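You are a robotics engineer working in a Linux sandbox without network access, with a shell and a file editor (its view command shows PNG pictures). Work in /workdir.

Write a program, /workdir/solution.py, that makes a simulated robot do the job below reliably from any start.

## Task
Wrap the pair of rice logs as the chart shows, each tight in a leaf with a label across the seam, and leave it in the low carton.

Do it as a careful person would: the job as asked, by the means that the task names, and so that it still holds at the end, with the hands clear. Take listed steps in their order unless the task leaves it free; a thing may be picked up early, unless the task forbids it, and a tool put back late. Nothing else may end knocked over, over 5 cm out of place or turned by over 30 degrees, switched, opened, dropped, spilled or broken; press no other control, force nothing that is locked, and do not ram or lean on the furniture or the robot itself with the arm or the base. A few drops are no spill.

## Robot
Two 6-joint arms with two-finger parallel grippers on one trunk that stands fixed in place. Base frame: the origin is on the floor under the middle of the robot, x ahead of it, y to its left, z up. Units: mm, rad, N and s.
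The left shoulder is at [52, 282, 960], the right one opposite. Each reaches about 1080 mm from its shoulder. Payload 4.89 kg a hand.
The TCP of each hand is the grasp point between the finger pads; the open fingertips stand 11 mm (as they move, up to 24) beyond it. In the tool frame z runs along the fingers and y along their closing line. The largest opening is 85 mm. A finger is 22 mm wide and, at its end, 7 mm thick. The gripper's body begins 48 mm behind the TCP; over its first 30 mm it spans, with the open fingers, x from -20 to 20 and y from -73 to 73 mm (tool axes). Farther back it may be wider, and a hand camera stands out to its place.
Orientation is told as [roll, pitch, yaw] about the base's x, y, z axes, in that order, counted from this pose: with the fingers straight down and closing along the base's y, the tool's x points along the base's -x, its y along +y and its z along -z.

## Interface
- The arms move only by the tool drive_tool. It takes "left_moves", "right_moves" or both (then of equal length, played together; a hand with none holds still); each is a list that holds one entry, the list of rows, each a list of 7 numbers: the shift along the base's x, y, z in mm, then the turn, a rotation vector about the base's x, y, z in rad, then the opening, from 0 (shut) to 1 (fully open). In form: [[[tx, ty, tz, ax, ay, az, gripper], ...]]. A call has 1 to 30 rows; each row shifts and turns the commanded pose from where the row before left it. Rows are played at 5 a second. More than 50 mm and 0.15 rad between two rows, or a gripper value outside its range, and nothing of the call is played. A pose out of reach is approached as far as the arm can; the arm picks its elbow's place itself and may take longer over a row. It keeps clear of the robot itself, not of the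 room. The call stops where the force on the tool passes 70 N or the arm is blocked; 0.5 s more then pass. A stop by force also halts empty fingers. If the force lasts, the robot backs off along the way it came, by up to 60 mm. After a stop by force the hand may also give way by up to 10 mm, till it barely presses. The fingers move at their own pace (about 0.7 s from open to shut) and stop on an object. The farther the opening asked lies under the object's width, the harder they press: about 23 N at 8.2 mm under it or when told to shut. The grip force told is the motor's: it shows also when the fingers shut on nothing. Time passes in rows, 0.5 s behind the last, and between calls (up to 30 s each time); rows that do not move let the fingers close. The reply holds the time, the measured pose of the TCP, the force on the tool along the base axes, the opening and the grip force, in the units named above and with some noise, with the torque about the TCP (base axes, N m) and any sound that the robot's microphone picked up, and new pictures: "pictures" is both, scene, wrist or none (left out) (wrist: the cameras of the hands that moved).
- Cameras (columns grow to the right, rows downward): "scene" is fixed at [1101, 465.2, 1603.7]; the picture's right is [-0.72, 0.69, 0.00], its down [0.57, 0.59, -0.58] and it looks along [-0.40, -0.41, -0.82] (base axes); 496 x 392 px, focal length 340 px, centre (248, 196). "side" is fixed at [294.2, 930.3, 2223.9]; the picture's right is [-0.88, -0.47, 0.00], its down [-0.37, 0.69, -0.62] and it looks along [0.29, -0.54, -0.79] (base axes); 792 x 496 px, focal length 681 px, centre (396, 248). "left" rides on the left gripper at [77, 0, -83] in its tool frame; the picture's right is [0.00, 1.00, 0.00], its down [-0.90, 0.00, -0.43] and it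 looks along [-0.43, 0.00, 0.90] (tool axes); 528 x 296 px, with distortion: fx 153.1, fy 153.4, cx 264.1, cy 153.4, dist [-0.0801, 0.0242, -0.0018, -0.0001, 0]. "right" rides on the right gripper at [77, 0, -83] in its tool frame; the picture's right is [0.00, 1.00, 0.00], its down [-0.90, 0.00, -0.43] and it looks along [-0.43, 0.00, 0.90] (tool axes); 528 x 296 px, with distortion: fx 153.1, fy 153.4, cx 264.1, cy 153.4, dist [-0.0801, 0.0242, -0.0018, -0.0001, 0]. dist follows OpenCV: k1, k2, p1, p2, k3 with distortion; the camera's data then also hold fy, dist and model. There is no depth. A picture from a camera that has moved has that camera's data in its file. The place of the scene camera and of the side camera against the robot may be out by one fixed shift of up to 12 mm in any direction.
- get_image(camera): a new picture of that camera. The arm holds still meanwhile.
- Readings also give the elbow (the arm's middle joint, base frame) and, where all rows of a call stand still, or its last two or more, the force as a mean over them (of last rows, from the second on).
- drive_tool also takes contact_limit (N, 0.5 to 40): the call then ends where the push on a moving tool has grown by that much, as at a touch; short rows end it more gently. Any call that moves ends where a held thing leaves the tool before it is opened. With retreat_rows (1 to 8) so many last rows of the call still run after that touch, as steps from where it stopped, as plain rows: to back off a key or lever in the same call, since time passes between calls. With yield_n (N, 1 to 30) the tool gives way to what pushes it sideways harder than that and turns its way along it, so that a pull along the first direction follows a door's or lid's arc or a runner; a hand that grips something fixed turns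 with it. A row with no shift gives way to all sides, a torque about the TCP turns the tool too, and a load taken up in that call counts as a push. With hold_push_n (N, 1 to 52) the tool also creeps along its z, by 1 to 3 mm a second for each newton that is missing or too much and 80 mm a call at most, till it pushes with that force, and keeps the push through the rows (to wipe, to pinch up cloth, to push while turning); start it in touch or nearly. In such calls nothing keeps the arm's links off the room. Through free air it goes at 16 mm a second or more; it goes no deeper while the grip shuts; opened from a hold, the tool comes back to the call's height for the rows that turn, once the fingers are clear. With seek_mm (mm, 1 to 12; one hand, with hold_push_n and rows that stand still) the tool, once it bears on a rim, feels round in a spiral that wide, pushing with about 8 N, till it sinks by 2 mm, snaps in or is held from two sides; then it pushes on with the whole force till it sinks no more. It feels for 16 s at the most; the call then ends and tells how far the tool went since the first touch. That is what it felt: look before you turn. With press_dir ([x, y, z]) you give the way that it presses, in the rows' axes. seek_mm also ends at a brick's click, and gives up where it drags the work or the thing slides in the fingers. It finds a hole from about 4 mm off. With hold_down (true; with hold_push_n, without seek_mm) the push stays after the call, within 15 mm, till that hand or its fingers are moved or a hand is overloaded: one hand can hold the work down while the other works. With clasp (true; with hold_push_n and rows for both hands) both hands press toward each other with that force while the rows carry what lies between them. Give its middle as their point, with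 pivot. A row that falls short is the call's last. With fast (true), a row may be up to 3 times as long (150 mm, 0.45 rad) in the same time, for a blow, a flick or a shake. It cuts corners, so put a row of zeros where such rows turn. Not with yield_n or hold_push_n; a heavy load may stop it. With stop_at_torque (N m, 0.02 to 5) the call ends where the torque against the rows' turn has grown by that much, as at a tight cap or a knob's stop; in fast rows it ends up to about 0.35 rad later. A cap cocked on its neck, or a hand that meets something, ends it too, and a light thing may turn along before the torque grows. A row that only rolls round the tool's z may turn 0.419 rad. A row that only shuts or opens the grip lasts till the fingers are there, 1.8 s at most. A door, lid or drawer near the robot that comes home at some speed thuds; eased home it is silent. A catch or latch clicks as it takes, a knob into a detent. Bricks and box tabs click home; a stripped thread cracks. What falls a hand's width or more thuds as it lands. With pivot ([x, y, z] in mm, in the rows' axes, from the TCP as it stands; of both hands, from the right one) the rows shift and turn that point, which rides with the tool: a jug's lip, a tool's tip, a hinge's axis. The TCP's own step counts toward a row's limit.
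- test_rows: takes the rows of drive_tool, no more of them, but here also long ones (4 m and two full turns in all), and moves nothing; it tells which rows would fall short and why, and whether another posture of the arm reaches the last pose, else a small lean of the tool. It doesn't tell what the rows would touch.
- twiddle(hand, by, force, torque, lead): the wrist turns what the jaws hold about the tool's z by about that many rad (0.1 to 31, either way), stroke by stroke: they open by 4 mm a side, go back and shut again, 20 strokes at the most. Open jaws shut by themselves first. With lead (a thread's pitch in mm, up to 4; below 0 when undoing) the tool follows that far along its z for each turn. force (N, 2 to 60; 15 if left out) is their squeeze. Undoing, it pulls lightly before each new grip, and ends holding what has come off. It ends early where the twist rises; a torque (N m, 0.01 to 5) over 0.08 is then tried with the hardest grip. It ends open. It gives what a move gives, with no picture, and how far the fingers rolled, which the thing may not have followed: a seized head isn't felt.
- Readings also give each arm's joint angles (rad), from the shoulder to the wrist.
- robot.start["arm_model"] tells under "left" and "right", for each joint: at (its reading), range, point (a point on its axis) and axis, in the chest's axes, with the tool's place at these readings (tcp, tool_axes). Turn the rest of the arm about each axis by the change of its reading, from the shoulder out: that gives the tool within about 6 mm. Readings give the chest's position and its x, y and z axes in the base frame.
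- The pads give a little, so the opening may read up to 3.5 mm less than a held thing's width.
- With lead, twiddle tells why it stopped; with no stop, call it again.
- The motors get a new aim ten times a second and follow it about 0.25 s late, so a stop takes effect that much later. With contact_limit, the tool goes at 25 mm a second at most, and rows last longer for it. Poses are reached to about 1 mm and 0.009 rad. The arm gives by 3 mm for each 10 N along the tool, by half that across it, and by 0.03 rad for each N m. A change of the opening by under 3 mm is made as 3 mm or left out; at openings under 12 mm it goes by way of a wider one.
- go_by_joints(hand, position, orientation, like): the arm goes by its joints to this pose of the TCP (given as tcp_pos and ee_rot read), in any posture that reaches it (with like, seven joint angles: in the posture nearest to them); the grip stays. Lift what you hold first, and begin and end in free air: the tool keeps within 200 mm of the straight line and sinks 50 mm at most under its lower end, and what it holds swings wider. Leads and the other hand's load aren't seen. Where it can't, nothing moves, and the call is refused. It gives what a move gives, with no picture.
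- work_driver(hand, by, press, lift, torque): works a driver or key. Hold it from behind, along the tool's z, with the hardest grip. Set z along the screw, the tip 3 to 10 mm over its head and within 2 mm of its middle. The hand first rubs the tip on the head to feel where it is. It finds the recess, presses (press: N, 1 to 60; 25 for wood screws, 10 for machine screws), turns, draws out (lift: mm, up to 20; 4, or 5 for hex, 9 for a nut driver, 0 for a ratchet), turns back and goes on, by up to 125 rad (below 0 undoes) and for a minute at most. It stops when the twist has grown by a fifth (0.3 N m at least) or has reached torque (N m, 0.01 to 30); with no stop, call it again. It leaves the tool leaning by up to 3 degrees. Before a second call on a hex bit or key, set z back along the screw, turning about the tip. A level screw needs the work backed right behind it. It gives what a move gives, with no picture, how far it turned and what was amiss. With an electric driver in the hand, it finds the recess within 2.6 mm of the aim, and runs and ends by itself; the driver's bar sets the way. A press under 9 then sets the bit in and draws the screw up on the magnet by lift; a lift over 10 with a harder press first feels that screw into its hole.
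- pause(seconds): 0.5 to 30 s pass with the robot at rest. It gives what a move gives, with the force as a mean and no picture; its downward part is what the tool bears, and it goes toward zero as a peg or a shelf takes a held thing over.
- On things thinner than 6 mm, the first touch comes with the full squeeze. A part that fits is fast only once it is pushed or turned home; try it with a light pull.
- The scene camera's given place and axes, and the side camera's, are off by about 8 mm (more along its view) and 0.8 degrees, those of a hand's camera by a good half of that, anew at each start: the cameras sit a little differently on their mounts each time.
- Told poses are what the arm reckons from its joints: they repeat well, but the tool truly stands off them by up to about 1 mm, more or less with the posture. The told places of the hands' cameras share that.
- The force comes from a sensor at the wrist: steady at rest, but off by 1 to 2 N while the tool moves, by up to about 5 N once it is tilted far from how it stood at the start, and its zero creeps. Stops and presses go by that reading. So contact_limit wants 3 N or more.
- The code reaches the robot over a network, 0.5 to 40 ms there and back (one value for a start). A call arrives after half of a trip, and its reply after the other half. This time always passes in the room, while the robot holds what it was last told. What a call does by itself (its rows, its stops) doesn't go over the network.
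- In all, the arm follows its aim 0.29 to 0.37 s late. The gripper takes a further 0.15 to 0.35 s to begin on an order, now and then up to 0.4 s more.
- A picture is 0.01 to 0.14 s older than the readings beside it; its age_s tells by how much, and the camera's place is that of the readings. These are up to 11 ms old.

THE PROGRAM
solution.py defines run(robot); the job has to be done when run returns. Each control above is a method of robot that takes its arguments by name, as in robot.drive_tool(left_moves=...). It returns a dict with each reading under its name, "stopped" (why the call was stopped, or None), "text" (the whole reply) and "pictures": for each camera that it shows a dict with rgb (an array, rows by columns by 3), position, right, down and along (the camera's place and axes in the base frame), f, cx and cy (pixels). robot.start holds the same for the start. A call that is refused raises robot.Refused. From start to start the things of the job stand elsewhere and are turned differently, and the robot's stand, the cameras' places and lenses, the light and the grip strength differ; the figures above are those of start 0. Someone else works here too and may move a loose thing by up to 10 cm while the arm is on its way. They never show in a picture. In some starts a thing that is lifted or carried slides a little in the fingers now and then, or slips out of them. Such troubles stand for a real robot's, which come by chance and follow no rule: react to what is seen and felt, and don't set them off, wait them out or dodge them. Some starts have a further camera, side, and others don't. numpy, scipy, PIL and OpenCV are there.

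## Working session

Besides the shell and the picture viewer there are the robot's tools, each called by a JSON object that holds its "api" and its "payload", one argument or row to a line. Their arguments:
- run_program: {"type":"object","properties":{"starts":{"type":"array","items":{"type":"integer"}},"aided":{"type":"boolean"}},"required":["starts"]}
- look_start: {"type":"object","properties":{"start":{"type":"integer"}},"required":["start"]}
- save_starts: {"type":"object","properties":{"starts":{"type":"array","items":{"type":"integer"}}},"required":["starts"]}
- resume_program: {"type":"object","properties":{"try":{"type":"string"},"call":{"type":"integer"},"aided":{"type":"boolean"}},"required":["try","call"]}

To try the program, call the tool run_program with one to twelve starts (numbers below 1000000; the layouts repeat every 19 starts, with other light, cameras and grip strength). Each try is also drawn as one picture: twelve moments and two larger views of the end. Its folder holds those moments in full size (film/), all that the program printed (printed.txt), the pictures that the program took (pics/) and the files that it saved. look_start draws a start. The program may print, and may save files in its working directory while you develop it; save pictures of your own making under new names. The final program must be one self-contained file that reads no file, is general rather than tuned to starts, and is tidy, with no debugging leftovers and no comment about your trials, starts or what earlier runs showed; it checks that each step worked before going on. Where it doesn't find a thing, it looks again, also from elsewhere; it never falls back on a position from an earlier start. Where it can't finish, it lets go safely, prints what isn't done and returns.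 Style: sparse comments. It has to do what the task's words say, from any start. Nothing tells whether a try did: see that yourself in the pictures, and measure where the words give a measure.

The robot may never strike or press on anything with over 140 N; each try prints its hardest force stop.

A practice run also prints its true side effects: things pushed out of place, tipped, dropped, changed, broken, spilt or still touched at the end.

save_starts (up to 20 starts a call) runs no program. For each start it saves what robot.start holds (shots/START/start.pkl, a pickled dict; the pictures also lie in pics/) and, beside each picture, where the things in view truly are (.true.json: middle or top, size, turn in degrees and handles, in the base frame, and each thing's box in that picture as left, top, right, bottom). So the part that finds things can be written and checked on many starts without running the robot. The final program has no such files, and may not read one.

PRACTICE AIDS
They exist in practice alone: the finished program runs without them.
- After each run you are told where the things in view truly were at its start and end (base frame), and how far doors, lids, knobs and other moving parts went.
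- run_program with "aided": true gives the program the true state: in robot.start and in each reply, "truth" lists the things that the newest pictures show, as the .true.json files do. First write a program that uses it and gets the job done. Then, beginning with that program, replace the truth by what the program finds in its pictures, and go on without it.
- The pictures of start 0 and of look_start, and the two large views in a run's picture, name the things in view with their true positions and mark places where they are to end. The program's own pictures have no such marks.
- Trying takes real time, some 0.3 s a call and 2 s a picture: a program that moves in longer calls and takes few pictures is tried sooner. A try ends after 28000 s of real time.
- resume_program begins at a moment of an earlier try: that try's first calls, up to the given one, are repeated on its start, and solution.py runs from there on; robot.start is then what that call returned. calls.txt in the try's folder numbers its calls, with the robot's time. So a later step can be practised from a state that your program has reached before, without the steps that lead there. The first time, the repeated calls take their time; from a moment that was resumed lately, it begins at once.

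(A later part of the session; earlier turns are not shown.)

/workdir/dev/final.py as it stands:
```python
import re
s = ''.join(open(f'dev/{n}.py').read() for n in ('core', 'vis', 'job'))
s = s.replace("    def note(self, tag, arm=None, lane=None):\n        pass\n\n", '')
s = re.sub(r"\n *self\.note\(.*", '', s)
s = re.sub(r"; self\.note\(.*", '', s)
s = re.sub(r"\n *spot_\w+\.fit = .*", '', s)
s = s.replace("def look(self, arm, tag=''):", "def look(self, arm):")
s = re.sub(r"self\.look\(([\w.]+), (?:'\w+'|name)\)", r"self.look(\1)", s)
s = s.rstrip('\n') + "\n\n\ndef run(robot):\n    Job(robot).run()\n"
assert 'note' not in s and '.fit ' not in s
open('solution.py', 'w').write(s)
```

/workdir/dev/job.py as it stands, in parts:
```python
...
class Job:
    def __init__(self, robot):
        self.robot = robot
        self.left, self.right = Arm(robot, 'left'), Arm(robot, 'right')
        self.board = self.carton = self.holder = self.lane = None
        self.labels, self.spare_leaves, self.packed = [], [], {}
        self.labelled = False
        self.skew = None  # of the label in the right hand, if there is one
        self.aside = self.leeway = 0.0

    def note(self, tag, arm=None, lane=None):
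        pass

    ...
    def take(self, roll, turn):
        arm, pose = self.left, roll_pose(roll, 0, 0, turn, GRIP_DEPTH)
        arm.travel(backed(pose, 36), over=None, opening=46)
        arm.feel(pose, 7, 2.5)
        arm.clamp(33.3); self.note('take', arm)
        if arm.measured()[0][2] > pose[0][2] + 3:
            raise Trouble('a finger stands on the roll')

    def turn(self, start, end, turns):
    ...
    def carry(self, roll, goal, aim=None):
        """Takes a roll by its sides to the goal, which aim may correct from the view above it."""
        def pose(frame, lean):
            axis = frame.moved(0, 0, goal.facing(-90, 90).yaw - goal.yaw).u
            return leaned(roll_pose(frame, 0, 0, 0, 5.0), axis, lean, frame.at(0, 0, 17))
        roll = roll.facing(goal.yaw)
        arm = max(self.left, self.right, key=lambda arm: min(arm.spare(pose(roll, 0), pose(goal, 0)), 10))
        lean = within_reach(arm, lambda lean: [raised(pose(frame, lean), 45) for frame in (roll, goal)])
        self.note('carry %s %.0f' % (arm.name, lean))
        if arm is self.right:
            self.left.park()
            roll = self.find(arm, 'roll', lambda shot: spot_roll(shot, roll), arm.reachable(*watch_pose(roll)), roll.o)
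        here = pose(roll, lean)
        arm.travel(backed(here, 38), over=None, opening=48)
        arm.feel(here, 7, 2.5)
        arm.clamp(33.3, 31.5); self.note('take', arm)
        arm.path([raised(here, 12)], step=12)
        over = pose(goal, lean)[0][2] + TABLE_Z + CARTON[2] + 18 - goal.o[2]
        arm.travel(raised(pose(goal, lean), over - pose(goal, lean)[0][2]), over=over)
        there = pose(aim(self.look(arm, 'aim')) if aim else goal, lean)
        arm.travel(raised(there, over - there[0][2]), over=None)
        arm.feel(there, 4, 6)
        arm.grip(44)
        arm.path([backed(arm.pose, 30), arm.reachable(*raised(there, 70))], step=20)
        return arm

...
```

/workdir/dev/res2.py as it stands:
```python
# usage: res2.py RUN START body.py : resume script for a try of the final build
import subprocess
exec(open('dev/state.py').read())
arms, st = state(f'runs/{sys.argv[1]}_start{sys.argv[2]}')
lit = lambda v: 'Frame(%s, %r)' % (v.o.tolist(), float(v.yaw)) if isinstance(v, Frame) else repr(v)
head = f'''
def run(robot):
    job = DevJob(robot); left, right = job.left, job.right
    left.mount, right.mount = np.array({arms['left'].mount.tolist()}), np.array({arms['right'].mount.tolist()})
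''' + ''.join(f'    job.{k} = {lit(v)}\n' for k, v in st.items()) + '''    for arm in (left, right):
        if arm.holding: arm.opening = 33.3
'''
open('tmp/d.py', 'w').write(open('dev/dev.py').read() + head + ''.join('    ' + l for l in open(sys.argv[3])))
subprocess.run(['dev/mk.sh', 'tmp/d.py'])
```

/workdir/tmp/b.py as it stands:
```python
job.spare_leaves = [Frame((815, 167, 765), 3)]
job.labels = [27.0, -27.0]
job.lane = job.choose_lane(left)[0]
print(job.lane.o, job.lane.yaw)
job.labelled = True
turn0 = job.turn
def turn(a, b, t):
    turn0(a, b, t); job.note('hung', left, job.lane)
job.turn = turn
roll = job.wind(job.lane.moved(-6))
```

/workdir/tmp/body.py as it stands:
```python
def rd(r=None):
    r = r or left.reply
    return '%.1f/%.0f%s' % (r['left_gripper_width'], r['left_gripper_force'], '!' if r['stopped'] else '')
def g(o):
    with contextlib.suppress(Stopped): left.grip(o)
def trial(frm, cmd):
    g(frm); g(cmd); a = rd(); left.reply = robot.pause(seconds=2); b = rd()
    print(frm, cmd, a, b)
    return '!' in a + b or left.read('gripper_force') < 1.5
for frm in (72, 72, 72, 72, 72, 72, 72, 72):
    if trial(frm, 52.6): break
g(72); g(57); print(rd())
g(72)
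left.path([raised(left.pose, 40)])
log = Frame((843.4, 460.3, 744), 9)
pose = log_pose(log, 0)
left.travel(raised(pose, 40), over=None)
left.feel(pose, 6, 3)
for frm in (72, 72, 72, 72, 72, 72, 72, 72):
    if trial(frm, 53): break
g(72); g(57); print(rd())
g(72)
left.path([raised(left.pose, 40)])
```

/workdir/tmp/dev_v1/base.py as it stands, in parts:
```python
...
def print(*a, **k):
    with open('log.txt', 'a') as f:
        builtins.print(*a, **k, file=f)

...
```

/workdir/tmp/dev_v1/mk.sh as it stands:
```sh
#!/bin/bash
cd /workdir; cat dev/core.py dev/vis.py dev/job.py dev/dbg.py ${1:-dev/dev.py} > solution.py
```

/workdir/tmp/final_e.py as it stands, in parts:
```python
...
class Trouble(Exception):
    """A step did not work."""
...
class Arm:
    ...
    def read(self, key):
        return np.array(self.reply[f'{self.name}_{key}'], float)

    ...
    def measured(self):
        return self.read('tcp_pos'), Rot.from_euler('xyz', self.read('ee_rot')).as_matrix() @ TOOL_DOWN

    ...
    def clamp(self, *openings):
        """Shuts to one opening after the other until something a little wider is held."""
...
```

```bash
cd /workdir && cut -c1-200 runs/087_start414/log.txt
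```

```text
[836.1 296.6 765. ] -88
roll [-8.3  4.3] yaw 1.0 tail 16 turn 180 fit 1.00 0.83 | in(-29/-29 h20 b1) out(-5/-3 h0 b5) top 39 log(-6 2 h18) box 35 label(42/43 h1 b4)(-19/-19 h2 b3)
take t190 Fz3 w36.3 g8
hung t192 Fz-1 w36.3 g8 | in(-5/-4 h34 b-3) out(-5/-6 h2 b1) top 40 log(7 -2 h18) box 47 label(41/42 h1 b-1)(-14/-14 h14 b-2)
roll [ 6.3 -2. ] yaw 1.2 tail 16 turn 180 fit 1.00 0.81 | in(-9/-11 h29 b-4) out(-6/-5 h1 b1) top 35 log(7 -2 h17) box 47 label(41/42 h1 b-1)(-18/-18 h10 b-1)
take t203 Fz3 w35.7 g4
hung t205 Fz0 w35.3 g4 | in(6/15 h36 b-1) out(-2/9 h6 b3) top 42 log(18 1 h19) box 46 label(45/51 h1 b10)(-3/-6 h18 b-1)
roll [13.   5.1] yaw 13.4 tail 15 turn 180 fit 1.00 0.57 | in(-3/10 h32 b-1) out(-4/9 h2 b3) top 36 log(15 1 h18) box 46 label(45/51 h1 b10)(-5/-10 h14 b-1)
take t217 Fz6 w36.3 g8
hung t219 Fz2 w35.9 g8 | in(27/22 h40 b-7) out(10/10 h16 b8) top 54 log(28 2 h24) box 56 label(53/55 h5 b11)(6/9 h29 b-0)
roll [20.2 13.3] yaw 5.3 tail 18 turn 180 fit 1.00 0.57 | in(15/17 h34 b8) out(7/8 h4 b13) top 37 log(26 11 h18) box 38 label(54/55 h1 b13)(2/1 h18 b10)
take t229 Fz3 w35.9 g7
hung t231 Fz-0 w35.3 g4 | in(44/36 h36 b-5) out(16/13 h19 b1) top 40 log(34 -2 h18) box 43 label(50/50 h0 b-1)(19/21 h33 b-2)
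roll [23.4  0.8] yaw -2.4 tail 23 turn 180 fit 1.00 0.98 | in(29/23 h36 b-2) out(9/5 h9 b2) top 37 log(28 -1 h17) box 34 label(49/49 h4 b-1)(7/8 h24 b1)
take t241 Fz2 w36.8 g8
hung t243 Fz2 w35.9 g7 | in(50/43 h30 b-4) out(18/16 h26 b1) top 41 log(34 -1 h17) box 47 label(43/42 h0 b0)(25/27 h38 b-1)
roll [27.5  2.9] yaw -5.4 tail 18 turn 180 fit 1.00 0.69 | in(39/33 h36 b-2) out(10/5 h22 b3) top 42 log(30 -0 h18) box 46 label(43/42 h2 b0)(13/15 h35 b0)
take t253 Fz2 w35.3 g4
hung t256 Fz1 w35.3 g4 | in(51/48 h26 b-7) out(21/18 h34 b-2) top 44 log(33 -3 h19) box 47 label(32/33 h0 b-1)(33/34 h40 b-5)
roll [15.   1.1] yaw 1.7 tail 22 turn 180 fit 1.00 0.90 | in(25/26 h36 b-5) out(-3/-1 h21 b-2) top 42 log(20 -3 h18) box 41 label(32/34 h2 b-1)(4/3 h34 b-4)
take t267 Fz3 w35.7 g6
hung t269 Fz2 w36.3 g8 | in(48/45 h26 b-7) out(18/17 h34 b-3) top 44 log(30 -4 h18) box 48 label(30/32 h0 b-1)(31/31 h40 b-6)
roll [12.6  0.2] yaw 0.8 tail 22 turn 180 fit 1.00 0.96 | in(23/23 h35 b-5) out(-5/-4 h20 b-2) top 41 log(17 -3 h18) box 37 label(30/32 h2 b-1)(1/1 h34 b-4)
take t279 Fz2 w36.3 g8
hung t281 Fz1 w35.9 g8 | in(45/43 h25 b-6) out(14/14 h33 b-3) top 41 log(28 -3 h18) box 47 label(28/29 h0 b-1)(28/28 h38 b-5)
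roll [16.4  0.1] yaw -1.7 tail 22 turn 180 fit 1.00 0.88 | in(28/26 h34 b-5) out(-2/-3 h24 b-2) top 43 log(19 -3 h18) box 40 label(28/29 h1 b-1)(6/6 h37 b-4)
take t291 Fz3 w35.7 g6
hung t293 Fz1 w35.9 g7 | in(52/49 h22 b-6) out(24/22 h38 b-2) top 41 log(33 -3 h18) box 47 label(26/27 h0 b-2)(37/38 h40 b-5)
roll [32.5 -1.2] yaw -2.7 tail 12 turn 180 fit 0.87 0.56 | in(44/42 h27 b-6) out(13/12 h34 b-3) top 44 log(27 -3 h18) box 46 label(26/27 h0 b-2)(26/26 h42 b-5)
take t304 Fz1 w36.8 g10
hung t306 Fz1 w35.7 g7 | in(54/47 h15 b-2) out(33/34 h41 b-2) top 44 log(32 -1 h20) box 45 label(18/21 h7 b1)(48/48 h36 b-4)
roll [26.1  5.4] yaw 9.0 tail 13 turn -70 fit 0.77 0.57 | in(42/48 h22 b0) out(15/22 h39 b-0) top 41 log(26 1 h18) box 47 label(16/21 h0 b1)(35/32 h40 b-0)
take t315 Fz2 w35.9 g8
hung t317 Fz-1 w36.8 g10 | in(49/46 h7 b-8) out(45/40 h40 b-5) top 42 log(33 -5 h18) box 39 label(15/15 h12 b-4)(52/54 h28 b-7)
roll [39.  -2.2] yaw -4.9 tail 15 turn 0 fit 0.77 0.51 | in(52/46 h4 b-8) out(52/47 h36 b-6) top 42 log(36 -5 h18) box 42 label(18/17 h16 b-4)(57/59 h24 b-8)
ahead -8
```

```bash
cd /workdir && python3 - <<'E'
import glob,re,numpy as np
rows=[]
for f in sorted(glob.glob('runs/040_start*/log.txt')+glob.glob('runs/049_start*/log.txt')+glob.glob('runs/085_start*/log.txt')):
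    L=open(f).read().split('\n'); g=[]; n=[]; on=False; tops=[]
    for l in L:
        m=re.match(r'take t\d+ Fz\S+ w(\S+) g(\d+)',l)
        if m:
            g.append(int(m[2]))
            if on: n[-1]+=1
        if l.startswith('landed'): on=True; n.append(0)
        if l.startswith('carry'): on=False
    if g: rows.append((np.median(g),min(g),max(g),f[5:17],n))
for r in sorted(rows): print(r)
E
```

```text
(np.float64(6.0), 3, 15, '040_start326', [5, 10])
(np.float64(8.0), 4, 12, '049_start358', [5, 6])
(np.float64(9.0), 5, 13, '040_start338', [5, 6])
(np.float64(9.0), 6, 14, '040_start335', [5, 4])
(np.float64(9.0), 6, 16, '049_start350', [5, 5])
(np.float64(9.5), 5, 12, '049_start355', [5, 5])
(np.float64(9.5), 5, 13, '049_start360', [5, 5])
(np.float64(9.5), 5, 17, '049_start351', [3, 5])
(np.float64(9.5), 6, 13, '049_start347', [5, 5])
(np.float64(10.0), 6, 15, '049_start353', [4, 5])
(np.float64(10.0), 7, 14, '040_start323', [5])
(np.float64(10.5), 6, 14, '049_start346', [5, 5])
(np.float64(10.5), 6, 16, '040_start333', [5, 5])
(np.float64(11.0), 4, 14, '049_start359', [5, 5])
(np.float64(11.0), 7, 16, '040_start324', [5, 6])
(np.float64(11.5), 5, 17, '085_start423', [5, 5])
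(np.float64(12.0), 5, 21, '040_start337', [5, 5])
(np.float64(13.0), 7, 16, '049_start344', [5, 5])
(np.float64(13.0), 7, 22, '049_start349', [])
(np.float64(14.0), 8, 20, '085_start419', [6, 5])
(np.float64(14.0), 10, 22, '040_start329', [5, 5])
(np.float64(17.0), 11, 26, '085_start314', [5, 5])
(np.float64(18.0), 11, 22, '085_start396', [4, 5])
```

```bash
cd /workdir && python3 - <<'E'
s=open('dev/job.py').read()
s=s.replace("""        self.aside = self.leeway = 0.0
""","""        self.aside = self.leeway = 0.0
        self.squeeze = 33.3  # the opening asked for on a roll
""")
s=s.replace("""        arm.clamp(33.3); self.note('take', arm)
        if arm.measured()[0][2] > pose[0][2] + 3:
            raise Trouble('a finger stands on the roll')
""","""        arm.clamp(self.squeeze); self.note('take', arm)
        if arm.measured()[0][2] > pose[0][2] + 3:
            raise Trouble('a finger stands on the roll')
        # Grippers differ in strength, and in a weak grip the roll does not turn along.
        if arm.read('gripper_force') < 9:
            self.squeeze = max(self.squeeze - 0.8, 30.9)
""")
s=s.replace("arm.clamp(33.3, 31.5); self.note('take', arm)","arm.clamp(self.squeeze, self.squeeze - 1.8); self.note('take', arm)")
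open('dev/job.py','w').write(s)
E
sed -i 's/^job.labelled = True/job.labelled = True; job.squeeze = 31.7/' tmp/b.py && python3 dev/res2.py 086 414 tmp/b.py
```

```text
(no output)
```

{"api": "resume_program", "payload": {
  "try": "086_start414",
  "call": 99,
  "aided": true
}}

```text
start 414: the program ran to its end; ended at 294 s after 76 calls; force stops 0; side effects: none; picture: runs/088_start414/film.png
truly, at the start (base frame, mm): low carton top [761.0, -61.0, 744.0], turned -87.0 degrees; long banana leaf middle [809.0, 287.0, 765.0], its own corners [[889.0, 327.0, 765.0], [724.0, 318.0, 765.0], [728.0, 248.0, 765.0], [893.0, 257.0, 765.0]], 100% lying open; long banana leaf middle [815.0, 167.0, 765.0], its own corners [[895.0, 207.0, 765.0], [731.0, 198.0, 765.0], [734.0, 128.0, 765.0], [899.0, 137.0, 765.0]], 100% lying open; sticky rice log middle [750.0, 493.0, 760.0], turned 2.0 degrees; sticky rice log middle [820.0, 495.0, 760.0], turned 2.0 degrees; sticky label middle [886.0, -100.0, 834.0], its own corners [[863.0, -108.0, 858.0], [886.0, -124.0, 858.0], [908.0, -93.0, 809.0], [885.0, -77.0, 809.0]], 73% lying open; sticky label middle [930.0, -131.0, 834.0], its own corners [[908.0, -138.0, 858.0], [931.0, -154.0, 858.0], [952.0, -124.0, 809.0], [929.0, -108.0, 809.0]], 73% lying open; small blue tray middle [785.0, 494.0, 745.0], turned -88.0 degrees; low carton middle [761.0, -61.0, 760.0], turned -87.0 degrees; wrapping board middle [839.0, 229.0, 752.0], turned -87.0 degrees
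truly, at the end (base frame, mm): low carton top [761.0, -61.0, 744.0], turned -87.0 degrees; long banana leaf middle [832.0, 257.0, 782.0], its own corners [[868.0, 247.0, 797.0], [865.0, 254.0, 766.0], [795.0, 252.0, 766.0], [798.0, 246.0, 796.0]], 29% lying open; long banana leaf middle [815.0, 167.0, 765.0], its own corners [[895.0, 207.0, 765.0], [731.0, 198.0, 765.0], [734.0, 128.0, 765.0], [899.0, 137.0, 765.0]], 100% lying open; sticky rice log middle [820.0, 495.0, 760.0], turned 2.0 degrees; sticky label middle [831.0, 260.0, 795.0], its own corners [[847.0, 280.0, 785.0], [819.0, 280.0, 782.0], [817.0, 239.0, 783.0], [845.0, 239.0, 784.0]], 77% lying open; sticky label middle [930.0, -131.0, 834.0], its own corners [[908.0, -138.0, 858.0], [931.0, -154.0, 858.0], [952.0, -124.0, 809.0], [929.0, -108.0, 809.0]], 73% lying open; wrapping board middle [839.0, 229.0, 752.0], turned -87.0 degrees; low carton middle [761.0, -61.0, 760.0], turned -87.0 degrees; label holder middle [947.0, -59.0, 791.0], turned -35.0 degrees; small blue tray middle [785.0, 494.0, 745.0], turned -88.0 degrees; wrapping chart middle [1110.0, 363.0, 873.0], turned -101.0 degrees
```

```bash
cd /workdir && cut -c1-200 runs/088_start414/log.txt
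```

```text
[836.1 296.6 765. ] -88
roll [-8.3  4.4] yaw 0.8 tail 15 turn 180 fit 1.00 0.78 | in(-29/-29 h20 b1) out(-5/-3 h0 b5) top 39 log(-6 2 h18) box 35 label(42/43 h1 b4)(-19/-19 h2 b3)
take t190 Fz2 w35.9 g12
hung t193 Fz-1 w36.3 g13 | in(-7/-5 h35 b-3) out(-7/-8 h2 b1) top 41 log(7 -2 h18) box 47 label(40/40 h1 b-0)(-15/-16 h15 b-2)
roll [ 5.8 -1. ] yaw 0.9 tail 16 turn 180 fit 1.00 0.79 | in(-8/-10 h32 b-3) out(-7/-8 h2 b1) top 36 log(6 -2 h17) box 47 label(40/40 h1 b-0)(-18/-17 h14 b-1)
take t203 Fz3 w35.3 g8
hung t206 Fz1 w35.3 g7 | in(6/15 h36 b-2) out(-1/9 h8 b4) top 44 log(19 2 h20) box 50 label(46/52 h1 b10)(-4/-6 h18 b-0)
roll [14.2  6.8] yaw 14.7 tail 17 turn 180 fit 1.00 0.58 | in(-2/12 h32 b-0) out(-5/11 h2 b4) top 36 log(16 3 h17) box 47 label(46/52 h1 b13)(-4/-10 h14 b-0)
take t218 Fz2 w35.3 g12
hung t220 Fz-0 w35.3 g11 | in(20/24 h38 b-3) out(6/11 h8 b2) top 40 log(26 0 h20) box 49 label(53/56 h1 b7)(3/3 h22 b-2)
roll [22.6  4.7] yaw 11.3 tail 15 turn 180 fit 1.00 0.45 | in(10/17 h35 b-1) out(3/13 h4 b2) top 37 log(23 1 h18) box 47 label(52/56 h2 b8)(1/-1 h16 b-2)
take t230 Fz0 w35.7 g12
hung t233 Fz2 w35.3 g10 | in(30/32 h40 b-4) out(8/17 h14 b3) top 44 log(32 1 h21) box 51 label(53/57 h0 b8)(13/11 h28 b-2)
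roll [22.7  5.8] yaw 12.9 tail 17 turn 180 fit 1.00 0.50 | in(12/19 h34 b-0) out(4/17 h4 b3) top 36 log(24 3 h17) box 47 label(53/58 h4 b9)(4/0 h16 b-1)
take t242 Fz0 w35.7 g12
hung t245 Fz2 w35.3 g11 | in(43/37 h35 b-4) out(13/14 h19 b1) top 40 log(34 -2 h19) box 37 label(50/50 h1 b0)(19/20 h32 b-2)
roll [29.   0.4] yaw 0.5 tail 15 turn 180 fit 1.00 0.62 | in(33/30 h36 b-4) out(10/11 h13 b-0) top 37 label(49/51 h1 b1)(12/12 h28 b-3)
take t255 Fz3 w35.7 g12
hung t258 Fz1 w35.3 g10 | in(49/44 h29 b-6) out(17/17 h28 b-1) top 41 log(32 -3 h18) box 48 label(37/39 h0 b1)(26/28 h38 b-4)
roll [32.9  0.2] yaw -2.4 tail 12 turn 180 fit 1.00 0.76 | in(45/41 h32 b-5) out(14/12 h26 b-1) top 44 label(38/39 h0 b1)(21/23 h38 b-3)
take t270 Fz0 w35.9 g12
hung t272 Fz-0 w34.4 g10 | in(56/48 h20 b-5) out(29/25 h37 b-1) top 41 log(33 -2 h18) box 41 label(25/27 h2 b-0)(41/42 h40 b-4)
roll [41.3  3. ] yaw -0.4 tail 12 turn -61 fit 0.77 0.62 | in(61/55 h16 b-5) out(38/34 h38 b-0) top 40 log(38 -2 h18) box 34 label(26/28 h4 b0)(50/52 h38 b-3)
take t286 Fz-0 w37.2 g13
hung t288 Fz-0 w37.2 g17 | in(46/45 h4 b-8) out(46/45 h37 b-5) top 45 log(33 -6 h19) box 47 label(15/14 h18 b-3)(53/53 h24 b-7)
roll [39.5 -3.5] yaw -0.4 tail 15 turn 0 fit 0.77 0.58 | in(44/43 h1 b-8) out(51/49 h32 b-5) top 40 label(17/16 h18 b-4)(57/58 h18 b-7)
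ahead 2
```

```bash
cd /workdir && python3 dev/final.py && cp solution.py tmp/final_f.py && diff tmp/final_e.py solution.py; timeout 500 python3 dev/dry3.py 1 3 8 17 2>&1 | tail -8
```

```text
288c288,290
<         self.rgb = rgb / np.median(pale[pale[:, 1] >= np.percentile(pale[:, 1], 70)], 0)
---
>         balanced = rgb / np.median(pale[pale[:, 1] >= np.percentile(pale[:, 1], 70)], 0)
>         # A clipped channel would tint what is white.
>         self.rgb = np.where(rgb >= 250, balanced.max(2, keepdims=True), balanced)
338c340
<     return (g - r < 0.015) & (np.abs(r - b) < 0.055) & (rgb[..., 2] > 0.33)
---
>     return (g - r < 0.015) & (np.abs(r - b) < 0.055) & (rgb[..., 2] > 0.33) | (rgb[..., 2] > 0.8)
768a771
>         self.squeeze = 33.3  # the opening asked for on a roll
1030c1033
<         arm.clamp(33.3)
---
>         arm.clamp(self.squeeze)
1032a1036,1038
>         # Grippers differ in strength, and in a weak grip the roll does not turn along.
>         if arm.read('gripper_force') < 9:
>             self.squeeze = max(self.squeeze - 0.8, 30.9)
1104,1106c1110,1115
<         roll, shot = self.see_roll(roll)
<         label = spot_label(shot, lane.moved(LABEL_TIP_X - 55))
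<         if label is None:
---
>         for turn in (0, -12):
>             roll, shot = self.see_roll(roll, turn)
>             label = spot_label(shot, lane.moved(LABEL_TIP_X - 55))
>             if label:
>                 break
>         else:
1156c1165
<         arm.clamp(33.3, 31.5)
---
>         arm.clamp(self.squeeze, self.squeeze - 1.8)
1230c1239
<                 roll = spot_loose_roll(shot, self.board, self.packed.values())
---
>                 roll = len(logs) < leaves_left and spot_loose_roll(shot, self.board, self.packed.values())
1 t420 242 (0, 'left', ['lay_log', 'make_bed', 'roll_up']) (154, 'right', ['grip', 'put_label', 'make_roll']) 
     Both rolls are wrapped, labelled and in the carton.;
3 t398 232 (0, 'left', ['travel', 'find', 'take_stock']) (154, 'right', ['grip', 'put_label', 'make_roll']) 
     Both rolls are wrapped, labelled and in the carton.;
8 t411 236 (0, 'left', ['lift_fold', 'roll_up', 'wrap_log']) (154, 'left', ['turn', 'put_label', 'make_roll']) 
     Both rolls are wrapped, labelled and in the carton.;
17 t413 238 (0, 'right', ['fetch_label', 'put_label', 'make_roll']) (154, 'right', ['grip', 'put_label', 'make_roll']) 
     Both rolls are wrapped, labelled and in the carton.;
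```

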